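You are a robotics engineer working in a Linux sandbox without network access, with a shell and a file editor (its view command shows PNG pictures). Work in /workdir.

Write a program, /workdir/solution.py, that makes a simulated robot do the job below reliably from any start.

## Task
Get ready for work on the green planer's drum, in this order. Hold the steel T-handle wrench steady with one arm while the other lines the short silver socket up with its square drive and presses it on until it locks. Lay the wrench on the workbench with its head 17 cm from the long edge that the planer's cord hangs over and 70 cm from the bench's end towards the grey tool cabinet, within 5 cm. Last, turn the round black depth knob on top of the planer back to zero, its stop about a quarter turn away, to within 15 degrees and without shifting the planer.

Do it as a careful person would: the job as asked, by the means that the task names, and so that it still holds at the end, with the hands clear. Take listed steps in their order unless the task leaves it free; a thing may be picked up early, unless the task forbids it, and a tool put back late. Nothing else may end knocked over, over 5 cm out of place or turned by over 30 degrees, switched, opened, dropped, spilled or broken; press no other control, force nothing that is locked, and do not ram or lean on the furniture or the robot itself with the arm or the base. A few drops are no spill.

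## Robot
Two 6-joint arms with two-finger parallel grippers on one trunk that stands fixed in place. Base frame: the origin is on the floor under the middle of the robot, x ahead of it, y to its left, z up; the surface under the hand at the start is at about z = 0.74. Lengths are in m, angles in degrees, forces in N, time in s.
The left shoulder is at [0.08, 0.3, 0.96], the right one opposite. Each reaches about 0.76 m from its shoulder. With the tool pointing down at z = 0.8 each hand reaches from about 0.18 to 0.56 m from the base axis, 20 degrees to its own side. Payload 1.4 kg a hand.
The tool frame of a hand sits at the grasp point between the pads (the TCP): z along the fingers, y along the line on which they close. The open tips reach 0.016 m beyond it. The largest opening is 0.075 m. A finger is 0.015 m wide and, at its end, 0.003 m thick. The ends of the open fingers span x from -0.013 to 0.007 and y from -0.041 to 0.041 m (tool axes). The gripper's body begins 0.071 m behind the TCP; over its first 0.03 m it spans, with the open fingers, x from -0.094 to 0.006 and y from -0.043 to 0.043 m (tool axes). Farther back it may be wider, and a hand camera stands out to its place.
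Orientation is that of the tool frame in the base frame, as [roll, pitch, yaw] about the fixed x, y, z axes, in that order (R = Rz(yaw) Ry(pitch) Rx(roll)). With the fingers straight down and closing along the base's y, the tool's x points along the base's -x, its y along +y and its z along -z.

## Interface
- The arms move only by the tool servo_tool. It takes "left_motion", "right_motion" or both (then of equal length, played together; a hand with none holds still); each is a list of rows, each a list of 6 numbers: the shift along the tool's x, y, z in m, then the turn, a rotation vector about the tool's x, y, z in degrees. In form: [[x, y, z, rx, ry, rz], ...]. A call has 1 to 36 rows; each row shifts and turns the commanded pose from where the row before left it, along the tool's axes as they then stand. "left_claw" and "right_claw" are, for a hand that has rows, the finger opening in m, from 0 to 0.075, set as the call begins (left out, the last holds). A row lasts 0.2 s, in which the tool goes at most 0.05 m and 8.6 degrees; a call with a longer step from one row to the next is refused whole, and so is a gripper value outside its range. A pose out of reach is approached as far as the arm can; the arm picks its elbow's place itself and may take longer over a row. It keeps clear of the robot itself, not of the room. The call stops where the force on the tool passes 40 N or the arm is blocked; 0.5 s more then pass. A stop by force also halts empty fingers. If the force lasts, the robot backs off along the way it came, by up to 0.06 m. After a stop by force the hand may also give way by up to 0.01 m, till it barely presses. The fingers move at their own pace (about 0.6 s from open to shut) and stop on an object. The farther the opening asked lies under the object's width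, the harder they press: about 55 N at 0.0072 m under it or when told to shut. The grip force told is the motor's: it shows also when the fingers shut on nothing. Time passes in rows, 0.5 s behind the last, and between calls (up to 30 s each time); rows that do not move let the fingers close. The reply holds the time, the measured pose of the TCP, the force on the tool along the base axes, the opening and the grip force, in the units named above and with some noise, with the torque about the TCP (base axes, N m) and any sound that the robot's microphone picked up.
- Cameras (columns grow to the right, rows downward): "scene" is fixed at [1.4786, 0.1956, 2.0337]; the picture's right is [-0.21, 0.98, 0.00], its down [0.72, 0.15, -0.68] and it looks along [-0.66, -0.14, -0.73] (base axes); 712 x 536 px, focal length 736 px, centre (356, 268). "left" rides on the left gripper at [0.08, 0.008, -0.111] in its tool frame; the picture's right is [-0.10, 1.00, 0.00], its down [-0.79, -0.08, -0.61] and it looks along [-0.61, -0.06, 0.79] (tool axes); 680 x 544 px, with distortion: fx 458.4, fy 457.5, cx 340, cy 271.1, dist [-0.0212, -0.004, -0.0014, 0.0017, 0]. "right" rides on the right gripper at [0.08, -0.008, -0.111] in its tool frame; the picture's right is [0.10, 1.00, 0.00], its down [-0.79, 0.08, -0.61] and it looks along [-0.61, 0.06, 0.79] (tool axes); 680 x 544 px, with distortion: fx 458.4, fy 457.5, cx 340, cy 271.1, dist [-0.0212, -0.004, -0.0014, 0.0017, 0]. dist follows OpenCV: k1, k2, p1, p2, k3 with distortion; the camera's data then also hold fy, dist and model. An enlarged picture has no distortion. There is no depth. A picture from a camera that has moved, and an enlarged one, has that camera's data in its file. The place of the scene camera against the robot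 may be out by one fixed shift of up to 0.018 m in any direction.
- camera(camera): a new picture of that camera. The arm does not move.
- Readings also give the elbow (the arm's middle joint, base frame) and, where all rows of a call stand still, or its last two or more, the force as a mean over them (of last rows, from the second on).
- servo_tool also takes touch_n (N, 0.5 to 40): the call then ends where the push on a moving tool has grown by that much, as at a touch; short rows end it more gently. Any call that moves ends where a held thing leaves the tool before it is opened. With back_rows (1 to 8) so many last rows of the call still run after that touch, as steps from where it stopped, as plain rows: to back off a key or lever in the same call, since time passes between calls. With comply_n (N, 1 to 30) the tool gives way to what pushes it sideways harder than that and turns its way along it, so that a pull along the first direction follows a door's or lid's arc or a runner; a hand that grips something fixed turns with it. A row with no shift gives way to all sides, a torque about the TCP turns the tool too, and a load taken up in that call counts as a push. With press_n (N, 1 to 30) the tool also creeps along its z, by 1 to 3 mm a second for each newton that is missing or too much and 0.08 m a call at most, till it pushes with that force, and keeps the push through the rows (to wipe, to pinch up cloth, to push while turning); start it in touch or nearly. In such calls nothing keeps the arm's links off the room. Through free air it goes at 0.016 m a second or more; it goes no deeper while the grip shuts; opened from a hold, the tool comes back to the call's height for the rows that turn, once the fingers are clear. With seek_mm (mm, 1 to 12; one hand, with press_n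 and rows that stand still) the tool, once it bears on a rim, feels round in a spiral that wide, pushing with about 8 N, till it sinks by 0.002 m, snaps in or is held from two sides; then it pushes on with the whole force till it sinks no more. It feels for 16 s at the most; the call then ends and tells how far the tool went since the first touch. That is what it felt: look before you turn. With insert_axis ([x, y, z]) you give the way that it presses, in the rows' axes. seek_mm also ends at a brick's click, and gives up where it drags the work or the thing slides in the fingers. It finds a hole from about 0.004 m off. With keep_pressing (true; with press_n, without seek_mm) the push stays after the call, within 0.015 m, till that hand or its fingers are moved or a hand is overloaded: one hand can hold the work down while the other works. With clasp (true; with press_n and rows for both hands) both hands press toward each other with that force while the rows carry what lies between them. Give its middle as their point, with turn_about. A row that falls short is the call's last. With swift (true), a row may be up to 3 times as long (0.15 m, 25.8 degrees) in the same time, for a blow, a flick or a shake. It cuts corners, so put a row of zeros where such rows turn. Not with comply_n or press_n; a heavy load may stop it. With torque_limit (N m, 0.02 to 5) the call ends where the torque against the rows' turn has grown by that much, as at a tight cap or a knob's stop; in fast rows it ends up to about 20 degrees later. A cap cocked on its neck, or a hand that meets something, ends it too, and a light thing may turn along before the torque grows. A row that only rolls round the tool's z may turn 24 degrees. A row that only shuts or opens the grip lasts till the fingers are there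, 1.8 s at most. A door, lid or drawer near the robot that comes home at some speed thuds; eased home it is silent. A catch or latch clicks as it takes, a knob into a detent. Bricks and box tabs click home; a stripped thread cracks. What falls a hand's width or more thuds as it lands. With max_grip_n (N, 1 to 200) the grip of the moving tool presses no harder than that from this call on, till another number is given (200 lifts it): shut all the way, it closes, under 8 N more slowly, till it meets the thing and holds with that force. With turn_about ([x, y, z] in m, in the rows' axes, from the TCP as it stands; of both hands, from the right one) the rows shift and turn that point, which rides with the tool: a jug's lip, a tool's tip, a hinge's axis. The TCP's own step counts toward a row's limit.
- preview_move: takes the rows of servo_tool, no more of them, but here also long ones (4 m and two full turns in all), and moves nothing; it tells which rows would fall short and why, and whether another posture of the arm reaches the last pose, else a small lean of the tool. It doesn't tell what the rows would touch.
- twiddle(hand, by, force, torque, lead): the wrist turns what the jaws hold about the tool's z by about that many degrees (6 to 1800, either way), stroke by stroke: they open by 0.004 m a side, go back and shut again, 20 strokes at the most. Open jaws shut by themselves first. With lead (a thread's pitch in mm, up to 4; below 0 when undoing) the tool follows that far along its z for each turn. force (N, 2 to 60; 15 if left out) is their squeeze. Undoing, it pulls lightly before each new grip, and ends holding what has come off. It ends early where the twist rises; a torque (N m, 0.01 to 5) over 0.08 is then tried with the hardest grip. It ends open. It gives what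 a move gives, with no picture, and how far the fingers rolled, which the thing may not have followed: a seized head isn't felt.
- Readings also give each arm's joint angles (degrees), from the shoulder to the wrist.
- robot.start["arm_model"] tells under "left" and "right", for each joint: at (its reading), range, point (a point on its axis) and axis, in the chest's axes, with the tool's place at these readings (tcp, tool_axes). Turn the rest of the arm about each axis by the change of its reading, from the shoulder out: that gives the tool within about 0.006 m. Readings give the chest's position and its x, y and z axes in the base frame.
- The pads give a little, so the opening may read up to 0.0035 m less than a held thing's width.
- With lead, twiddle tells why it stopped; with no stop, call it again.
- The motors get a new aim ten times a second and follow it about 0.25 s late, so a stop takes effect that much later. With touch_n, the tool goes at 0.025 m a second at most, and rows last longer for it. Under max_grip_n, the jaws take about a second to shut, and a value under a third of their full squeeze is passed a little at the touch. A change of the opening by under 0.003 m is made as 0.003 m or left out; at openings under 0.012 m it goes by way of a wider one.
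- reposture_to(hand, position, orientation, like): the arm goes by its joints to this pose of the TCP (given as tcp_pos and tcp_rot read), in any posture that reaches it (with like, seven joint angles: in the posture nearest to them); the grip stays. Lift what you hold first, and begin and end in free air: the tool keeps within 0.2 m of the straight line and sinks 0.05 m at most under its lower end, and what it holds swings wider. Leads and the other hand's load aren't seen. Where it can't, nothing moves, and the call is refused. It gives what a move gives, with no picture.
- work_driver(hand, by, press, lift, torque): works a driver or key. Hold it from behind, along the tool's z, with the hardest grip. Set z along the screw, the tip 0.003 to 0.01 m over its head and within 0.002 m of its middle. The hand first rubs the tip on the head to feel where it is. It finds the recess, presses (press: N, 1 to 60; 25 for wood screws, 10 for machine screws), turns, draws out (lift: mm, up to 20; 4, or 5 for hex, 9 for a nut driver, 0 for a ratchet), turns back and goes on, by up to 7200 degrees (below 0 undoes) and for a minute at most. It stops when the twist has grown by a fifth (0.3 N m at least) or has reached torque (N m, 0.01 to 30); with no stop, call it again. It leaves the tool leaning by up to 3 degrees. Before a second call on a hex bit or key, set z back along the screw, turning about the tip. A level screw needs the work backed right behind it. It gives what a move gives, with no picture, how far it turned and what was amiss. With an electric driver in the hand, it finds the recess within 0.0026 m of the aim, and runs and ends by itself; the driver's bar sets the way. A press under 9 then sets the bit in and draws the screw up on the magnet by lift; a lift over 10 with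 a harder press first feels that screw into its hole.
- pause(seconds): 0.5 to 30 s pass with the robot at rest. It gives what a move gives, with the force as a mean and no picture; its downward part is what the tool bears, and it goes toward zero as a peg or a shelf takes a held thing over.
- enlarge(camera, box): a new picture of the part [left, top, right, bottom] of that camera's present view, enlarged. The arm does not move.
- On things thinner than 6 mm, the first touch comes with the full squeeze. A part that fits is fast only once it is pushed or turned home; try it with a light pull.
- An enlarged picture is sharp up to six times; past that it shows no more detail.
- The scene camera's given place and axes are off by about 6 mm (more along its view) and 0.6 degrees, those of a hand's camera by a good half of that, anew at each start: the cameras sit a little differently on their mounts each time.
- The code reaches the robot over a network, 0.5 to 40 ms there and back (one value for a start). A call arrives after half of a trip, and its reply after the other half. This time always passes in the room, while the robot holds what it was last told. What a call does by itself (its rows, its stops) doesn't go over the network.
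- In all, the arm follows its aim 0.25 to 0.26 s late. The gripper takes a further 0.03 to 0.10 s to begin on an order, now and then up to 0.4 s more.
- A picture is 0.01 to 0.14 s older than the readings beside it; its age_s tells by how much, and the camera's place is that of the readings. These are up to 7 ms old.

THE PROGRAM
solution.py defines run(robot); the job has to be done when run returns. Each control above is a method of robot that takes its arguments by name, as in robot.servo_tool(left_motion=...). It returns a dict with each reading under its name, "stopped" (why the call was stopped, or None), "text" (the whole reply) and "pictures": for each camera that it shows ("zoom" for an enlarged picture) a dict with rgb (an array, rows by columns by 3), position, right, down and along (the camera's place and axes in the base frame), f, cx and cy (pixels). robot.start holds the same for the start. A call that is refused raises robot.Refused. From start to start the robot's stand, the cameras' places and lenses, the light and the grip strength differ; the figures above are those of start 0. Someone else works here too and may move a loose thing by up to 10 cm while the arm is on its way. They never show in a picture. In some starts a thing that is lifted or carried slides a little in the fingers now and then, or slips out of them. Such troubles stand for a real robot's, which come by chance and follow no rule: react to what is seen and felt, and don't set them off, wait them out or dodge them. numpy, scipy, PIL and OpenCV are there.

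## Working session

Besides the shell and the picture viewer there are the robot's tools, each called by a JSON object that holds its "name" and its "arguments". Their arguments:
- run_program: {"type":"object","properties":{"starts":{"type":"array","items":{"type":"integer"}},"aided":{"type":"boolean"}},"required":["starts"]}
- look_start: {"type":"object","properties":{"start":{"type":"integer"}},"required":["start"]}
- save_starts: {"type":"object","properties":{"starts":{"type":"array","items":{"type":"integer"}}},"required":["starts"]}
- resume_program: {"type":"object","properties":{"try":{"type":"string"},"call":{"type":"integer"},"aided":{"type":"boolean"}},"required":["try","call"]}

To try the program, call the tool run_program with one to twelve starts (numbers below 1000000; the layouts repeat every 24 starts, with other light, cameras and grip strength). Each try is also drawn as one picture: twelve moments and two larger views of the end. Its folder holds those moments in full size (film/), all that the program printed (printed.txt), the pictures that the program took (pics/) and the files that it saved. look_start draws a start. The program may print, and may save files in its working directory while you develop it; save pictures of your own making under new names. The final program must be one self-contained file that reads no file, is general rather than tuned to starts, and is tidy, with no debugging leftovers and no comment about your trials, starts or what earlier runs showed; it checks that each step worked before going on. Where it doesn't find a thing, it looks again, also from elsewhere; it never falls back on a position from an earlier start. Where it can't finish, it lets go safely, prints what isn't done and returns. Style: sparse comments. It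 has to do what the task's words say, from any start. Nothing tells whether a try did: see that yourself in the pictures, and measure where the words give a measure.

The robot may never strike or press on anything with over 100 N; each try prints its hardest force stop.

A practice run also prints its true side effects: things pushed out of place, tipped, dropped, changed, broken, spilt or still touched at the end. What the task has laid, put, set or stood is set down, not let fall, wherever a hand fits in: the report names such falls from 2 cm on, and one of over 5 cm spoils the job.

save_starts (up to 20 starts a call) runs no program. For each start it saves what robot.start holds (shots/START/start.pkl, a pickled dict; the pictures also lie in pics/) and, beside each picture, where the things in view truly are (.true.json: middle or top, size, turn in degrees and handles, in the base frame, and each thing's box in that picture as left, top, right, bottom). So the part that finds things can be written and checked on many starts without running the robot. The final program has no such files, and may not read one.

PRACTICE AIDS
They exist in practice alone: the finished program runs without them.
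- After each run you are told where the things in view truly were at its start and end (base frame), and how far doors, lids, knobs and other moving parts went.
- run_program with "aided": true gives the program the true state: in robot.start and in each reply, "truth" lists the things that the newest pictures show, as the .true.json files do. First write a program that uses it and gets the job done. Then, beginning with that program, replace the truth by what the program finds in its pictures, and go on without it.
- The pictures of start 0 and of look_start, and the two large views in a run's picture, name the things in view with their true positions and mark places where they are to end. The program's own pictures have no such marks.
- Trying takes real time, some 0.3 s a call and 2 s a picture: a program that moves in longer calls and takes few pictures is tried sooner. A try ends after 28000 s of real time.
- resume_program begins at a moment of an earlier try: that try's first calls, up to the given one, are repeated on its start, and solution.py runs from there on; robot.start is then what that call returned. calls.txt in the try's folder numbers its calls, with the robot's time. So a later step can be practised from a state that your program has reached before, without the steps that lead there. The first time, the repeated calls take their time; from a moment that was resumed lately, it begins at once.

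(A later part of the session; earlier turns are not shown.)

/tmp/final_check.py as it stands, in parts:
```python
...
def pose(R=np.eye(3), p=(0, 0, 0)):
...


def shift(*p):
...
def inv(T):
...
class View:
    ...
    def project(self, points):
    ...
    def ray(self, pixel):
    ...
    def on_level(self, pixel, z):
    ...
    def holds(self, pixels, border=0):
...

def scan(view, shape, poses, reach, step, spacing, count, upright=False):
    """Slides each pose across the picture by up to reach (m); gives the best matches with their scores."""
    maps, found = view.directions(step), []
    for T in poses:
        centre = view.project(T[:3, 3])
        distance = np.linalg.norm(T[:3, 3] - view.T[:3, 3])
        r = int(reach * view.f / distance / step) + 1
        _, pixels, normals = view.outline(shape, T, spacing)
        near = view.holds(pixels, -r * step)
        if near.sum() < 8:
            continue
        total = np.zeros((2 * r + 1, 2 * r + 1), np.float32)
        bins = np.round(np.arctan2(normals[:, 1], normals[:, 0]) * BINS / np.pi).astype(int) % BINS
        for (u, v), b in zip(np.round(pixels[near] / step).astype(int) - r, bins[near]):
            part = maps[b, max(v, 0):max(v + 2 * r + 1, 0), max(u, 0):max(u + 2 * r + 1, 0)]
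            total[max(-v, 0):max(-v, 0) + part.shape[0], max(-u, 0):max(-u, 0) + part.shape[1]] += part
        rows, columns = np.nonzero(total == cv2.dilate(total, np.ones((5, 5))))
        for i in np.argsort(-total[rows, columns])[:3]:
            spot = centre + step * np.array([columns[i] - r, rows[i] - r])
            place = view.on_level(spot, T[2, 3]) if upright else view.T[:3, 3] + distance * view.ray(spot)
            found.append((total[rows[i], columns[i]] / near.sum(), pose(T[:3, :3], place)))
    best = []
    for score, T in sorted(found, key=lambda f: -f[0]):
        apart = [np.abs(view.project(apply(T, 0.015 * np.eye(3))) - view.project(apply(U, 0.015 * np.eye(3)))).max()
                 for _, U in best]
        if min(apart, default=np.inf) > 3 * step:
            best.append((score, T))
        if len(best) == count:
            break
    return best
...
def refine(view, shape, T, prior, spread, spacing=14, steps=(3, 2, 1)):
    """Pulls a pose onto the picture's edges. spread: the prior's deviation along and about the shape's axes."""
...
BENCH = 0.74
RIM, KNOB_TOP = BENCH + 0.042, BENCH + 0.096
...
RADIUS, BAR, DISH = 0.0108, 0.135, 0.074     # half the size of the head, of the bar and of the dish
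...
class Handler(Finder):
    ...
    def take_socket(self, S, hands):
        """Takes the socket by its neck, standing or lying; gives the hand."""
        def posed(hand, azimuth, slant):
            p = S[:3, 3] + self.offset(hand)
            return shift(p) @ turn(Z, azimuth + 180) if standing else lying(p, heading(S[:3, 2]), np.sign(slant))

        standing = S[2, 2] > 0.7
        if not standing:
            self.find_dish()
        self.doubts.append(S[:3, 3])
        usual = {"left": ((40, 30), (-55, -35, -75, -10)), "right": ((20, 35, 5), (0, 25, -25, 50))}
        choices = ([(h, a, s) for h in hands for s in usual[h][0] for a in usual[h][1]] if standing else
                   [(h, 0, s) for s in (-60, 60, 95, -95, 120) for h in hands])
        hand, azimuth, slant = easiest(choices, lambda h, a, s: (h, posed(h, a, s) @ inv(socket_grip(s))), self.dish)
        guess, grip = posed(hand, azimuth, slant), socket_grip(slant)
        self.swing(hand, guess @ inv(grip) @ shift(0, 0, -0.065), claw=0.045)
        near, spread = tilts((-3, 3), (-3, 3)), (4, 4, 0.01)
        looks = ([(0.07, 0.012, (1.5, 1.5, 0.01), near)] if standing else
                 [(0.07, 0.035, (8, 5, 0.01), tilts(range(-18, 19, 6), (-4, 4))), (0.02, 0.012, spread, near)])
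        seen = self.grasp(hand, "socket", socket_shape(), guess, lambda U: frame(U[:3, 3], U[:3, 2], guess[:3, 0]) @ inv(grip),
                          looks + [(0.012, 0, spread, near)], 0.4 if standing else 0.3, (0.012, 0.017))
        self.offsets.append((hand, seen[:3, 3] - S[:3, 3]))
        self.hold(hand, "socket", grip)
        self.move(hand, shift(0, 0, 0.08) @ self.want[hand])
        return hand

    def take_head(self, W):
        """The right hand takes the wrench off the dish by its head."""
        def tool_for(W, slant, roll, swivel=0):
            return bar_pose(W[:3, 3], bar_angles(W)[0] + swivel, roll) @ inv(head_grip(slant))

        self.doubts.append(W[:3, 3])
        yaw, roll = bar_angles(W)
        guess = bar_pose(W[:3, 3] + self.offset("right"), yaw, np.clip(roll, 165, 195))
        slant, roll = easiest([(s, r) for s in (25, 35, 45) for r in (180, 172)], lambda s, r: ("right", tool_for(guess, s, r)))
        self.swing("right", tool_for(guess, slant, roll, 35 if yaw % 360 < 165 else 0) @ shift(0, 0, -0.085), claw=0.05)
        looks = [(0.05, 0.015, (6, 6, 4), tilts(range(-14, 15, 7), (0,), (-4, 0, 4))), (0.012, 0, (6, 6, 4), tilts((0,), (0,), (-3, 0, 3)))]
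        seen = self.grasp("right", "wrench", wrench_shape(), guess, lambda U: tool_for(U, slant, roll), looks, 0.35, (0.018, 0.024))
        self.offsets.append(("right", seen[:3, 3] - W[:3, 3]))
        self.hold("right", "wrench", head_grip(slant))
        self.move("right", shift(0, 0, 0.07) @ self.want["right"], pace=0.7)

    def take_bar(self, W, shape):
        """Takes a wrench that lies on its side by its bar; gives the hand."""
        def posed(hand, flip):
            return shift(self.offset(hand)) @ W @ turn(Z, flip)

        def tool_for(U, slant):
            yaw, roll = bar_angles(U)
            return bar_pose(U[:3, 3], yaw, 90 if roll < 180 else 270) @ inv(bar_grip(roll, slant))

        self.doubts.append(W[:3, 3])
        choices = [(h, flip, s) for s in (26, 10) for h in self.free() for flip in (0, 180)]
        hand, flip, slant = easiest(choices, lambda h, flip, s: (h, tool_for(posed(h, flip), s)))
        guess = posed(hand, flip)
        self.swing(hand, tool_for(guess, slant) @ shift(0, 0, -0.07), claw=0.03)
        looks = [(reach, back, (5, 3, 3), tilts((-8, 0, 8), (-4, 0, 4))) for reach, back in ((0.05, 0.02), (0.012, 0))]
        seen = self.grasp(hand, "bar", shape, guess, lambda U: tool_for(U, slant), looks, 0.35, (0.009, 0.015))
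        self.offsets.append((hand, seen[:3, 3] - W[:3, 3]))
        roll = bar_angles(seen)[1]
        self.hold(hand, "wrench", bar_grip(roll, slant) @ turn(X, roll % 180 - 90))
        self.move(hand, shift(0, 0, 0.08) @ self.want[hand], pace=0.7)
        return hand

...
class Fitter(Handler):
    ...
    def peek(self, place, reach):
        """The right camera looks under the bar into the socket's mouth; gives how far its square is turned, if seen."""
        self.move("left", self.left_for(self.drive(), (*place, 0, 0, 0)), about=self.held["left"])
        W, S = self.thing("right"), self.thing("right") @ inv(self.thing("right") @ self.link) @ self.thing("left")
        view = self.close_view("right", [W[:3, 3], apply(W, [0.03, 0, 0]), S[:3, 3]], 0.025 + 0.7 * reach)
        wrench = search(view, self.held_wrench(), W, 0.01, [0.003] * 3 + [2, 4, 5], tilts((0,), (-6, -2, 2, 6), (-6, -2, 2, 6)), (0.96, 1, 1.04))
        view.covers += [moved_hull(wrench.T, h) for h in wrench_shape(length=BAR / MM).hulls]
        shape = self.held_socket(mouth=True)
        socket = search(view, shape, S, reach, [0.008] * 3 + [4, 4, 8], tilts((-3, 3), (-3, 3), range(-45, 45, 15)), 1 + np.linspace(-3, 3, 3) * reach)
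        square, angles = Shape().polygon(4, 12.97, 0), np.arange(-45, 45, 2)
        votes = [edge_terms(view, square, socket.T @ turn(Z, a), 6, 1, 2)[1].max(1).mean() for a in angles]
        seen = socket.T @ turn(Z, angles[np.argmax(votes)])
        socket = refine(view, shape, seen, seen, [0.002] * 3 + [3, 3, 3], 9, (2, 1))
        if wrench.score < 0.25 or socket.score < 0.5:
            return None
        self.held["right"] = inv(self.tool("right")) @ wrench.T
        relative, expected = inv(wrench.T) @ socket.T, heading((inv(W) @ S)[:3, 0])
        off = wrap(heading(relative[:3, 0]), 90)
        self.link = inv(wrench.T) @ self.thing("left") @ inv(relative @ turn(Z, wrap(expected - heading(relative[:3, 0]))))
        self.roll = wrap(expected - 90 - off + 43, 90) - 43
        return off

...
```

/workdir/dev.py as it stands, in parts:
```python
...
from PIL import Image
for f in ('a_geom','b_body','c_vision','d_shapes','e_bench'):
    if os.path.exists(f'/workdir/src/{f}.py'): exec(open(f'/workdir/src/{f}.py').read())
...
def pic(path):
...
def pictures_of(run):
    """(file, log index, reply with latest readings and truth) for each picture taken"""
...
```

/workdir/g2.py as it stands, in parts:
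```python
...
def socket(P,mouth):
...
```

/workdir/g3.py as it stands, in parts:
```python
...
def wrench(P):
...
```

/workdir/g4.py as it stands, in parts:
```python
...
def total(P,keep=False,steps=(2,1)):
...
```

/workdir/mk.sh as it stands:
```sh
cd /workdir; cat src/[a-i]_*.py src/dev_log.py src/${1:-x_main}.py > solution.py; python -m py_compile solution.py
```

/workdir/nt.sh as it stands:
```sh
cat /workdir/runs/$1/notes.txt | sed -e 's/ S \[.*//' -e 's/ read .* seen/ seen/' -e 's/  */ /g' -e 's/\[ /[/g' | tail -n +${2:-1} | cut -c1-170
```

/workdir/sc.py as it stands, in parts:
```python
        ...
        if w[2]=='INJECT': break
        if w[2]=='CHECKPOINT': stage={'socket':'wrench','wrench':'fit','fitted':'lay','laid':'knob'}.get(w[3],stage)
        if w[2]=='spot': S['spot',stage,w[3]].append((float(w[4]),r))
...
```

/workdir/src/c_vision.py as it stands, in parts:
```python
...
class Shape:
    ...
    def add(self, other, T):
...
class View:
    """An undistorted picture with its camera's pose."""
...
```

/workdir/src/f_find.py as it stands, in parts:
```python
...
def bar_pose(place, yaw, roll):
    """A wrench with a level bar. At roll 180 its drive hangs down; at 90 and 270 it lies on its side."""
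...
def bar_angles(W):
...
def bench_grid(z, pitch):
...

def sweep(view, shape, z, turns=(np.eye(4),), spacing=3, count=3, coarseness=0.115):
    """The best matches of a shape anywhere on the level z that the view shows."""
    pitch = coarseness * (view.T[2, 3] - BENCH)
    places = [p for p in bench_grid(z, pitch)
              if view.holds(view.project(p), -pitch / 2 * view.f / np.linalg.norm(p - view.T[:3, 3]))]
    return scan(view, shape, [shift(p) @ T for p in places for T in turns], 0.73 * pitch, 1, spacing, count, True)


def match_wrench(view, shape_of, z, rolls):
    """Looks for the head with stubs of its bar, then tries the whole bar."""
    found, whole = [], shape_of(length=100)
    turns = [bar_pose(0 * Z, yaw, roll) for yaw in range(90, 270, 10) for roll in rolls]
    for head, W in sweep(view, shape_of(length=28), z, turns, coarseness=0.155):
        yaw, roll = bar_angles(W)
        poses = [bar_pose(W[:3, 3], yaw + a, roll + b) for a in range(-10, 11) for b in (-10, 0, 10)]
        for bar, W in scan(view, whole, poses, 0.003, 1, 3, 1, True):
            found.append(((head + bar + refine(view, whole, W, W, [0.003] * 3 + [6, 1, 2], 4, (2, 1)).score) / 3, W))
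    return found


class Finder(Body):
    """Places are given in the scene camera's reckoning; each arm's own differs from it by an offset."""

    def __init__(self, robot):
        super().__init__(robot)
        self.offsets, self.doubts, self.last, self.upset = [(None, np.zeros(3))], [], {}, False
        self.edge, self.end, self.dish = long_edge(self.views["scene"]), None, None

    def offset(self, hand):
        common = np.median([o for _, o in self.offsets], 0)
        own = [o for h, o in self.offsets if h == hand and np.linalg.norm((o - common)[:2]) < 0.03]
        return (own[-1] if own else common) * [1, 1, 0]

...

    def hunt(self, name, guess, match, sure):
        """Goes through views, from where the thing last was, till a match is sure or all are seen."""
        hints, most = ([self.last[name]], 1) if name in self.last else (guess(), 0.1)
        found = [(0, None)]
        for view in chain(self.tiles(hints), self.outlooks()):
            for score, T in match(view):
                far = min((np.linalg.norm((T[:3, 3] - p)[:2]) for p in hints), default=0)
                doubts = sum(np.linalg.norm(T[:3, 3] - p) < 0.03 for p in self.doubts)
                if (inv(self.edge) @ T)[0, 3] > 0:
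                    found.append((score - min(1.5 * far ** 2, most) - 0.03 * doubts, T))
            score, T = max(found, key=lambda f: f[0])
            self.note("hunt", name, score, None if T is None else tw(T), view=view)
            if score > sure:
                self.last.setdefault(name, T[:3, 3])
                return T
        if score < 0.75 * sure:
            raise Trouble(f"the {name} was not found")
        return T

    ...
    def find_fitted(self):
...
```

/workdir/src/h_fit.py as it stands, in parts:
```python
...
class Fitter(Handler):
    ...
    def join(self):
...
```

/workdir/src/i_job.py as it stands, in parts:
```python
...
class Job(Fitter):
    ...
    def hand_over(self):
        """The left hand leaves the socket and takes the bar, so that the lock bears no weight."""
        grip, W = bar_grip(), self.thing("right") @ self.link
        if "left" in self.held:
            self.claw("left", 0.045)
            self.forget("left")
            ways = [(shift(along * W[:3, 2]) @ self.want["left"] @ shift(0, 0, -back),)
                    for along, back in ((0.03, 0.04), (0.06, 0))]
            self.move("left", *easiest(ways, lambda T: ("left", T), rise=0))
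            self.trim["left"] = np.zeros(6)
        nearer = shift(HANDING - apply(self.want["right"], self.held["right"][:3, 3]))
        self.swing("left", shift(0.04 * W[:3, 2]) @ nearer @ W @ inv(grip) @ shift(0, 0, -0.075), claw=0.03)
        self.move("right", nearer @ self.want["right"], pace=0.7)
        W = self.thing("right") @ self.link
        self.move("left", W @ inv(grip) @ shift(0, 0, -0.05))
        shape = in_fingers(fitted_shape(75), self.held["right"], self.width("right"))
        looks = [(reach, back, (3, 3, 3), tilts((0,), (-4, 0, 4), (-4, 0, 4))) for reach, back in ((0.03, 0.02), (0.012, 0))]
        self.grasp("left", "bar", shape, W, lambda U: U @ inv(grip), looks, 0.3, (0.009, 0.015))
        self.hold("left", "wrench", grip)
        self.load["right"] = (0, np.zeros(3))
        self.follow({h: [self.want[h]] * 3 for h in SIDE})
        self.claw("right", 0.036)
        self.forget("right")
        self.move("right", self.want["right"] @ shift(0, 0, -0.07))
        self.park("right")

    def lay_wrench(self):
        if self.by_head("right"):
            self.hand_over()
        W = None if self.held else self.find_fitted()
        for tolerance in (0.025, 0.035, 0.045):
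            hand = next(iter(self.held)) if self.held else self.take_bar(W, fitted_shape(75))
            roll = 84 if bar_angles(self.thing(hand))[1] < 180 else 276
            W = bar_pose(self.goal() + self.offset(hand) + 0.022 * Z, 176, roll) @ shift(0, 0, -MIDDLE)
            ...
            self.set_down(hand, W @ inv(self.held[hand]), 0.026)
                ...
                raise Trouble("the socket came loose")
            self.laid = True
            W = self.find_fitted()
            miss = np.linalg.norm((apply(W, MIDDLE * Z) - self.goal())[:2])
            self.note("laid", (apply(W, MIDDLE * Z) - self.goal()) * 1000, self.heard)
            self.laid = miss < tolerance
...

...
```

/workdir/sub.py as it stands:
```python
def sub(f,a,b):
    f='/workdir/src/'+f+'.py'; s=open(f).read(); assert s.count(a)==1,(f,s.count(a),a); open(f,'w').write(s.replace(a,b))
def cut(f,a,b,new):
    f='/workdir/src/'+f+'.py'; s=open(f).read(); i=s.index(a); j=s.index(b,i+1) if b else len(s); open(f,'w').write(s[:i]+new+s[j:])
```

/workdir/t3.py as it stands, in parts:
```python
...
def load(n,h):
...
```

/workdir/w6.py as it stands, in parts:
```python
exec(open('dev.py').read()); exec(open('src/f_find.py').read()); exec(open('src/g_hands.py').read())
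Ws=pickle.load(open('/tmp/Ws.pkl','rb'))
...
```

View /workdir/view/a.png

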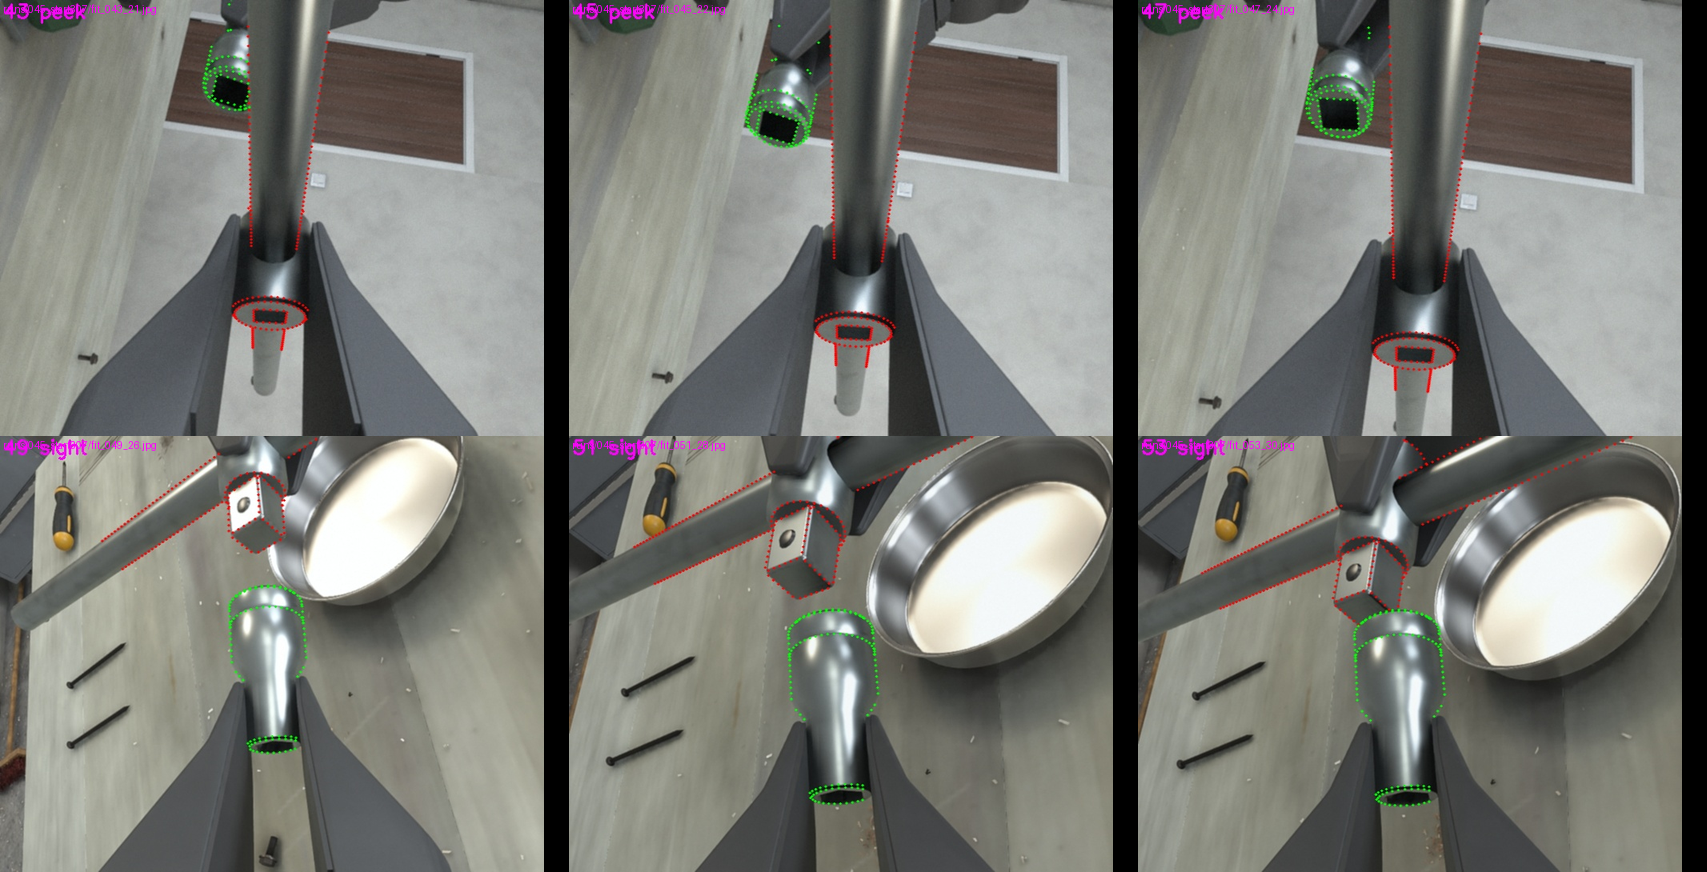

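```bash
cd /workdir && grep -h -H " peek " runs/0[2-4]*/notes.txt | sed 's/runs\///; s/\/notes.txt:/ /' | sed 's/(.*)//' | awk '{print $6,$5,$7,$8,$1,$2}' | sort -n | head -24
```

```text
0.20 0.30 0.32 0.27 038_start5 51
0.20 0.53 0.35 0.26 028_start39 46
0.21 0.36 0 0 035_start3 70
0.21 0.54 0.32 0.21 028_start37 46
0.23 0.35 0.26 0.20 035_start3 68
0.26 0.53 0.34 0.27 028_start42 52
0.27 0.53 0.50 0.42 027_start32 47
0.28 0.29 0.52 0.37 035_start3 60
0.28 0.53 0.16 0.13 026_start24 42
0.36 0.51 0.64 0.41 027_start33 52
0.39 0.32 0.33 0 038_start5 49
0.40 0.66 0.53 0.42 028_start43 47
0.43 0.30 0 0 035_start3 58
0.44 0.37 0.64 0.40 035_start3 66
0.44 0.55 0.64 0.45 038_start7 94
0.45 0.53 0.89 0.60 045_start307 43
0.46 0.34 0 0 035_start3 64
0.50 0.48 0.96 0.49 045_start307 47
0.51 0.33 0 0 038_start5 53
0.52 0.55 0.70 0.51 045_start307 45
0.53 0.49 0.96 0.57 034_start1 46
0.58 0.49 0.96 0.56 043_start1 119
0.60 0.30 0.96 0.55 041_start1 72
0.61 0.27 0.95 0.55 041_start1 54
```

```bash
cd /workdir && grep -h -H " peek " runs/0[2-4]*/notes.txt | sed 's/runs\///; s/\/notes.txt:/ /' | sed 's/(.*)//' | awk '$6>=0.5 {print $7,$8,$6,$5,$1,$2}' | sort -n | head -12; grep -h " peek " runs/0[2-4]*/notes.txt | wc -l; grep -A1 -E "^ *(5[13]) .* peek " runs/038_start5/notes.txt | cut -c1-150
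```

```text
0 0 0.51 0.33 038_start5 53
0 0 0.72 0.33 035_start3 62
0 0 0.81 0.35 038_start5 55
0.70 0.51 0.52 0.55 045_start307 45
0.94 0.44 0.68 0.53 030_start808 47
0.95 0.44 0.68 0.53 039_start808 47
0.95 0.44 0.76 0.52 030_start555 46
0.95 0.47 0.80 0.64 023_start27 43
0.95 0.50 0.73 0.54 026_start36 47
0.95 0.52 0.62 0.28 041_start1 58
0.95 0.53 0.62 0.28 041_start1 64
0.95 0.53 0.62 0.52 039_start45 47
99
 51 107.8 peek (-18 -48 34) 0.30 0.20 0.32 0.27 W [ 3.5 -0.8 -0.6  0.2 -0.3 -9.9] S [-4.6 10.9 13.5 -3.1  2.5 -6.8]
 53 110.8 peek (10 -22 34) 0.33 0.51 0 0 W [ -1.5  -0.2   1.4   0.   -1.8 -10. ] S [ -2.6  10.8  11.2  -2.    0.9 -44.6]
 53 110.8 peeked off 30.78 roll -55.38 link [  5.9   0.9 -10.6   2.1   1.2   9.9]
```

```bash
cd /workdir && export OMP_NUM_THREADS=1; cp -r src /tmp/src_v1; python - <<'E'
from sub import *
sub('c_vision','''def scan(view, shape, poses, reach, step, spacing, count, upright=False):
    """Slides each pose across the picture by up to reach (m); gives the best matches with their scores."""
''','''def scan(view, shape, poses, reach, step, spacing, count, edge=None):
    """Slides each pose across the picture by up to reach (m); gives the best matches with their scores.

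    Given the bench's edge, the poses keep their height and stay over the bench."""
''')
sub('c_vision','''            place = view.on_level(spot, T[2, 3]) if upright else view.T[:3, 3] + distance * view.ray(spot)
            found.append((total[rows[i], columns[i]] / near.sum(), pose(T[:3, :3], place)))
''','''            place = view.T[:3, 3] + distance * view.ray(spot) if edge is None else view.on_level(spot, T[2, 3])
            if edge is None or (place - edge[:3, 3]) @ edge[:3, 0] > 0:
                found.append((total[rows[i], columns[i]] / near.sum(), pose(T[:3, :3], place)))
''')
s=open('src/f_find.py').read()
a=s.index('def sweep('); b=s.index('class Finder')
s=s[:a]+s[b:]
s=s.replace('''    def hunt(self''','''    def sweep(self, view, shape, z, turns=(np.eye(4),), spacing=3, count=3, coarseness=0.115):
        """The best matches of a shape anywhere on the level z that the view shows."""
        pitch = coarseness * (view.T[2, 3] - BENCH)
        places = [p for p in bench_grid(z, pitch)
                  if view.holds(view.project(p), -pitch / 2 * view.f / np.linalg.norm(p - view.T[:3, 3]))]
        return scan(view, shape, [shift(p) @ T for p in places for T in turns], 0.73 * pitch, 1, spacing, count, self.edge)

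    def match_wrench(self, view, shape_of, z, rolls):
        """Looks for the head with stubs of its bar, then tries the whole bar."""
        whole = shape_of(length=100)
        turns = [bar_pose(0 * Z, yaw, roll) for yaw in np.arange(90, 270, 7.5) for roll in rolls]
        for head, W in self.sweep(view, shape_of(length=28), z, turns, count=6, coarseness=0.155):
            yaw, roll = bar_angles(W)
            poses = [bar_pose(W[:3, 3], yaw + a, roll + b) for a in range(-10, 11) for b in (-10, 0, 10)]
            for bar, W in scan(view, whole, poses, 0.003, 1, 3, 1, self.edge):
                yield (head + bar + refine(view, whole, W, W, [0.003] * 3 + [6, 1, 2], 4, (2, 1)).score) / 3, W

    def hunt(self''')
import re
s=re.sub(r'(?<![\w.])(?<!def )(sweep|match_wrench)\(',r'self.\1(',s)
open('src/f_find.py','w').write(s)
sub('f_find','''                if (inv(self.edge) @ T)[0, 3] > 0:
                    found.append(''','''                found.append(''')
sub('f_find','''np.linalg.norm((o - common)[:2]) < 0.03]''','''np.linalg.norm((o - common)[:2]) < 0.045]''')
sub('g_hands','0.4 if standing else 0.3, (0.012','0.34 if standing else 0.3, (0.012')
sub('g_hands','looks, 0.35, (0.018','looks, 0.28, (0.018')
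sub('g_hands','looks, 0.35, (0.009','looks, 0.28, (0.009')
sub('i_job','looks, 0.3, (0.009','looks, 0.28, (0.009')
sub('h_fit','if wrench.score < 0.25 or socket.score < 0.5:','if wrench.score < 0.25 or socket.score < 0.35 or max(votes) < 0.75:')
sub('i_job','''            self.laid = True
            W = self.find_fitted()
''','''            self.laid = True
            meant, W = W, self.find_fitted()
            self.offsets.append((hand, (meant - W)[:3, 3]))
''')
E
grep -n "sweep\|match_wrench" src/*.py | cut -c1-170; sed -n '/def lay_wrench/,/def turn_knob/p' src/i_job.py; python final.py /tmp/final_check.py
```

```text
src/f_find.py:72:    def sweep(self, view, shape, z, turns=(np.eye(4),), spacing=3, count=3, coarseness=0.115):
src/f_find.py:79:    def match_wrench(self, view, shape_of, z, rolls):
src/f_find.py:83:        for head, W in self.sweep(view, shape_of(length=28), z, turns, count=6, coarseness=0.155):
src/f_find.py:108:        return [T[:3, 3] for _, T in self.sweep(self.scene(), shape, z, spacing=spacing, count=4)]
src/f_find.py:119:            yield from self.sweep(view, shape, BENCH)
src/f_find.py:121:            for score, S in self.sweep(view, shape, BENCH + LYING, turns, count=6) if self.upset else ():
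src/f_find.py:133:            for score, W in self.match_wrench(view, wrench_shape, RIM + 0.006, rolls):
src/f_find.py:144:                         lambda view: self.match_wrench(view, fitted_shape, BENCH + RADIUS, (90, 270)), 0.37)
src/f_find.py:149:                              lambda view: self.sweep(view, shape, RIM), 0.3)[:3, 3]
    def lay_wrench(self):
        if self.by_head("right"):
            self.hand_over()
        W = None if self.held else self.find_fitted()
        for tolerance in (0.025, 0.035, 0.045):
            hand = next(iter(self.held)) if self.held else self.take_bar(W, fitted_shape(75))
            roll = 84 if bar_angles(self.thing(hand))[1] < 180 else 276
            W = bar_pose(self.goal() + self.offset(hand) + 0.022 * Z, 176, roll) @ shift(0, 0, -MIDDLE)
            self.carry_wrench(hand, W[:3, 3] + 0.045 * Z, 176, roll)
            self.set_down(hand, W @ inv(self.held[hand]), 0.026)
            self.park(hand)
            self.listen()
            if not self.locked:
                raise Trouble("the socket came loose")
            self.laid = True
            meant, W = W, self.find_fitted()
            self.offsets.append((hand, (meant - W)[:3, 3]))
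            miss = np.linalg.norm((apply(W, MIDDLE * Z) - self.goal())[:2])
            self.note("laid", (apply(W, MIDDLE * Z) - self.goal()) * 1000, self.heard)
            self.laid = miss < tolerance
            if self.laid:
                return self.checkpoint("laid")
        raise Trouble("the wrench does not lie in its place")

    def turn_knob(self, place, angle):
1476 lines; longest 125
```

```bash
cd /workdir && export OMP_NUM_THREADS=1; cat > /tmp/t5.py <<'E'
import os; os.chdir('/workdir')
exec(open('dev.py').read())
exec(open('src/f_find.py').read().replace('(Body)',''))
runs=[os.path.basename(r) for p in sys.argv[1:] for r in sorted(glob.glob('runs/'+p))]
for run in runs:
    if not os.path.exists(f'runs/{run}/state_laid.pkl'): continue
    N=[l.split() for l in open(f'runs/{run}/notes.txt')]
    if any('INJECT' in l for l in N): continue
    f=Finder.__new__(Finder); f.edge=pickle.load(open(f'runs/{run}/state_laid.pkl','rb'))['edge']
    P={i:fn for fn,i,c,st,tr in pictures_of(run)}
    seen=set(); stage=0; out=[]
    for w in N:
        if w[2]=='CHECKPOINT' and w[3]=='fitted': stage=1
        if w[2]=='hunt' and w[3]=='wrench' and stage not in seen and int(w[0]) in P:
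            seen.add(stage); v=View(pic(P[int(w[0])])); t=time.time()
            R=sorted(f.match_wrench(v,fitted_shape,BENCH+RADIUS,(90,270)) if stage else f.match_wrench(v,wrench_shape,RIM+0.006,(160,180,200)),key=lambda r:-r[0])
            other=[s for s,T in R if np.linalg.norm((T-R[0][1])[:3,3])>0.02]
            out.append('old %s new %.2f (%4.0f %4.0f) %4.0f %3.0f other %.2f %2.0fs'%(w[4],R[0][0],*(R[0][1][:2,3]*1000),*bar_angles(R[0][1]),max(other,default=0),time.time()-t))
    print(run.replace('_start','/').ljust(10),' | '.join(out),flush=True)
E
(python /tmp/t5.py '030_*' > /tmp/o1.txt &) ; python /tmp/t5.py '034_*' '039_*' '045_*' > /tmp/o2.txt; sleep 5; cat /tmp/o1.txt /tmp/o2.txt; for r in runs/030_* runs/039_* runs/045_*; do sh nt.sh $(basename $r) | grep -A7 -e " laid \[" | grep -e " laid \[" -e "spot left" | head -2 | cut -c10-60 | tr '\n' ' '; echo; done
```

```text
030/101    old 0.56 new 0.57 ( 537  -91)  134 200 other 0.00 12s | old 0.43 new 0.46 ( 438   58)  180  90 other 0.21 11s
030/123456 old 0.48 new 0.50 ( 534 -145)  135 190 other 0.00 10s | old 0.42 new 0.44 ( 406  -31)  169  90 other 0.23 10s
030/2002   old 0.58 new 0.60 ( 483  -97)  136 190 other 0.00 12s | old 0.53 new 0.53 ( 362   15)  169  90 other 0.00 11s
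030/30303  old 0.58 new 0.60 ( 467  -97)  134 190 other 0.00  8s | old 0.53 new 0.50 ( 353   23)  170  90 other 0.25  8s
030/555    old 0.60 new 0.63 ( 528 -164)  135 190 other 0.00 12s | old 0.46 new 0.49 ( 401  -43)  168  90 other 0.22 11s
030/6161   old 0.17 new 0.27 ( 245  420) -123 150 other 0.25  8s | old 0.51 new 0.52 ( 355   38)  174  90 other 0.00  9s
030/77777  old 0.60 new 0.61 ( 489 -127)  136 190 other 0.00  9s | old 0.50 new 0.50 ( 361  -19)  170  90 other 0.00  8s
030/808    old 0.60 new 0.63 ( 523 -118)  135 190 other 0.00  9s | old 0.43 new 0.44 ( 405   19)  178  90 other 0.00  8s
030/999001 old 0.63 new 0.63 ( 517  -97)  136 190 other 0.00  9s | old 0.48 new 0.51 ( 385   26)  175  90 other 0.00  8s
034/0      old 0.58 new 0.59 ( 546 -150)  136 190 other 0.00  9s | old 0.41 new 0.44 ( 422  -18)  174  90 other 0.00  9s
034/1      old 0.54 new 0.55 ( 567 -125)  135 190 other 0.00  9s | old 0.38 new 0.39 ( 442    2)  174  90 other 0.26 10s
034/37     old 0.62 new 0.64 ( 482 -104)  136 190 other 0.00  9s | old 0.49 new 0.49 ( 347   17)  175  90 other 0.00  9s
039/2      old 0.58 new 0.60 ( 497  -84)  135 200 other 0.00  9s | old 0.44 new 0.46 ( 374   40)  174  90 other 0.00  8s
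039/45     old 0.56 new 0.57 ( 496 -107)  135 190 other 0.00  9s | old 0.47 new 0.47 ( 364   19)  170  90 other 0.00 11s
039/46     old 0.62 new 0.63 ( 489 -110)  135 200 other 0.00 16s | old 0.54 new 0.54 ( 360    6)  175  90 other 0.00 12s
039/555    old 0.61 new 0.63 ( 529 -163)  135 190 other 0.00  8s | old 0.47 new 0.48 ( 402  -38)  173  90 other 0.00  7s
039/6      old 0.61 new 0.63 ( 525 -164)  135 190 other 0.00  7s | old 0.46 new 0.48 ( 395  -46)  172  90 other 0.23  7s
039/808    old 0.60 new 0.62 ( 523 -118)  135 190 other 0.00  8s | old 0.43 new 0.44 ( 405   10)  175  90 other 0.20  7s
045/307    old 0.54 new 0.55 ( 495  -82)  135 200 other 0.00  8s | old 0.41 new 0.41 ( 367   78)  176  90 other 0.00  7s
045/311    old 0.60 new 0.60 ( 506 -117)  136 190 other 0.00  7s | old 0 new 0.41 ( 377   10)  172  90 other 0.17  7s
 laid [9.271 -5.255 11. ]  spot left 0.55 [12.2 18.6 6. 1.4 -3.5 0. ] 
 laid [0.039 -2.984 11. ]  spot left 0.53 [-1.2 4.1 7.1 -2. -1.8 -0. ] 
 laid [7.319 -5.686 11. ]  spot left 0.52 [-1.7 7.3 5. 1.5 -4.2 0. ] 
 laid [11.883 -1.694 11. ]  spot left 0.47 [-1.9 7.8 5.5 3. -3.7 0. ] 

 laid [-4.332 -0.37 11. ]  spot left 0.53 [-1.8 -0.2 2. -1.4 -0.8 0. ] 
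 laid [3.157 -7.409 11. ]  spot left 0.50 [1. 7. 4.8 0.6 -3.2 -0. ] 
 laid [2.184 -7.041 11. ]  spot left 0.50 [-0.1 1.6 5. 0.6 -3.7 0. ] 
 laid [-4.866 5.973 11. ]  spot left 0.45 [-1. -10.1 -12. -0.5 5.8 0. ] 
 laid [-2.997 -3.671 11. ]  spot left 0.47 [-4.4 -4.1 -3. -2.2 2.1 -0. ] 
 laid [-1.266 -1.098 10.8 ] snap  spot left 0.52 [-5.1 0.4 -0.8 -0.5 1.8 -0. ] 
 laid [-3.378 6.414 10.8 ] snap  spot left 0.47 [4.1 1.7 4.3 0.6 -4. -0. ] 
 laid [-4.76 -2.76 10.8 ] snap  spot left 0.46 [-7.9 -5.3 -3.3 -0.4 3.1 -0. ] 
 laid [-4.124 4.344 10.8 ] snap  spot left 0.52 [-0.2 -0.6 1.6 -1.4 -0.6 0. ] 
 laid [-4.167 -0.494 10.8 ] snap  spot left 0.51 [-5.4 -3.1 -3.3 -2. 2.7 -0. ] 
 laid [-5.263 -3.147 10.8 ] snap  spot left 0.50 [0.9 -10.1 -12.3 -0.5 5.7 0. ] 
 laid [-4.285 27.184 10.8 ] snap  spot left 0.33 [-19.9 -2.4 -34. 4.5 -1.4 -1.8] 
 laid [20.982 2.906 10.8 ] snap  spot left 0.51 [6.3 0.8 -0.8 -2. -1.6 -0. ] 
```

```bash
cd /workdir && sh mk.sh
```

```text
(no output)
```

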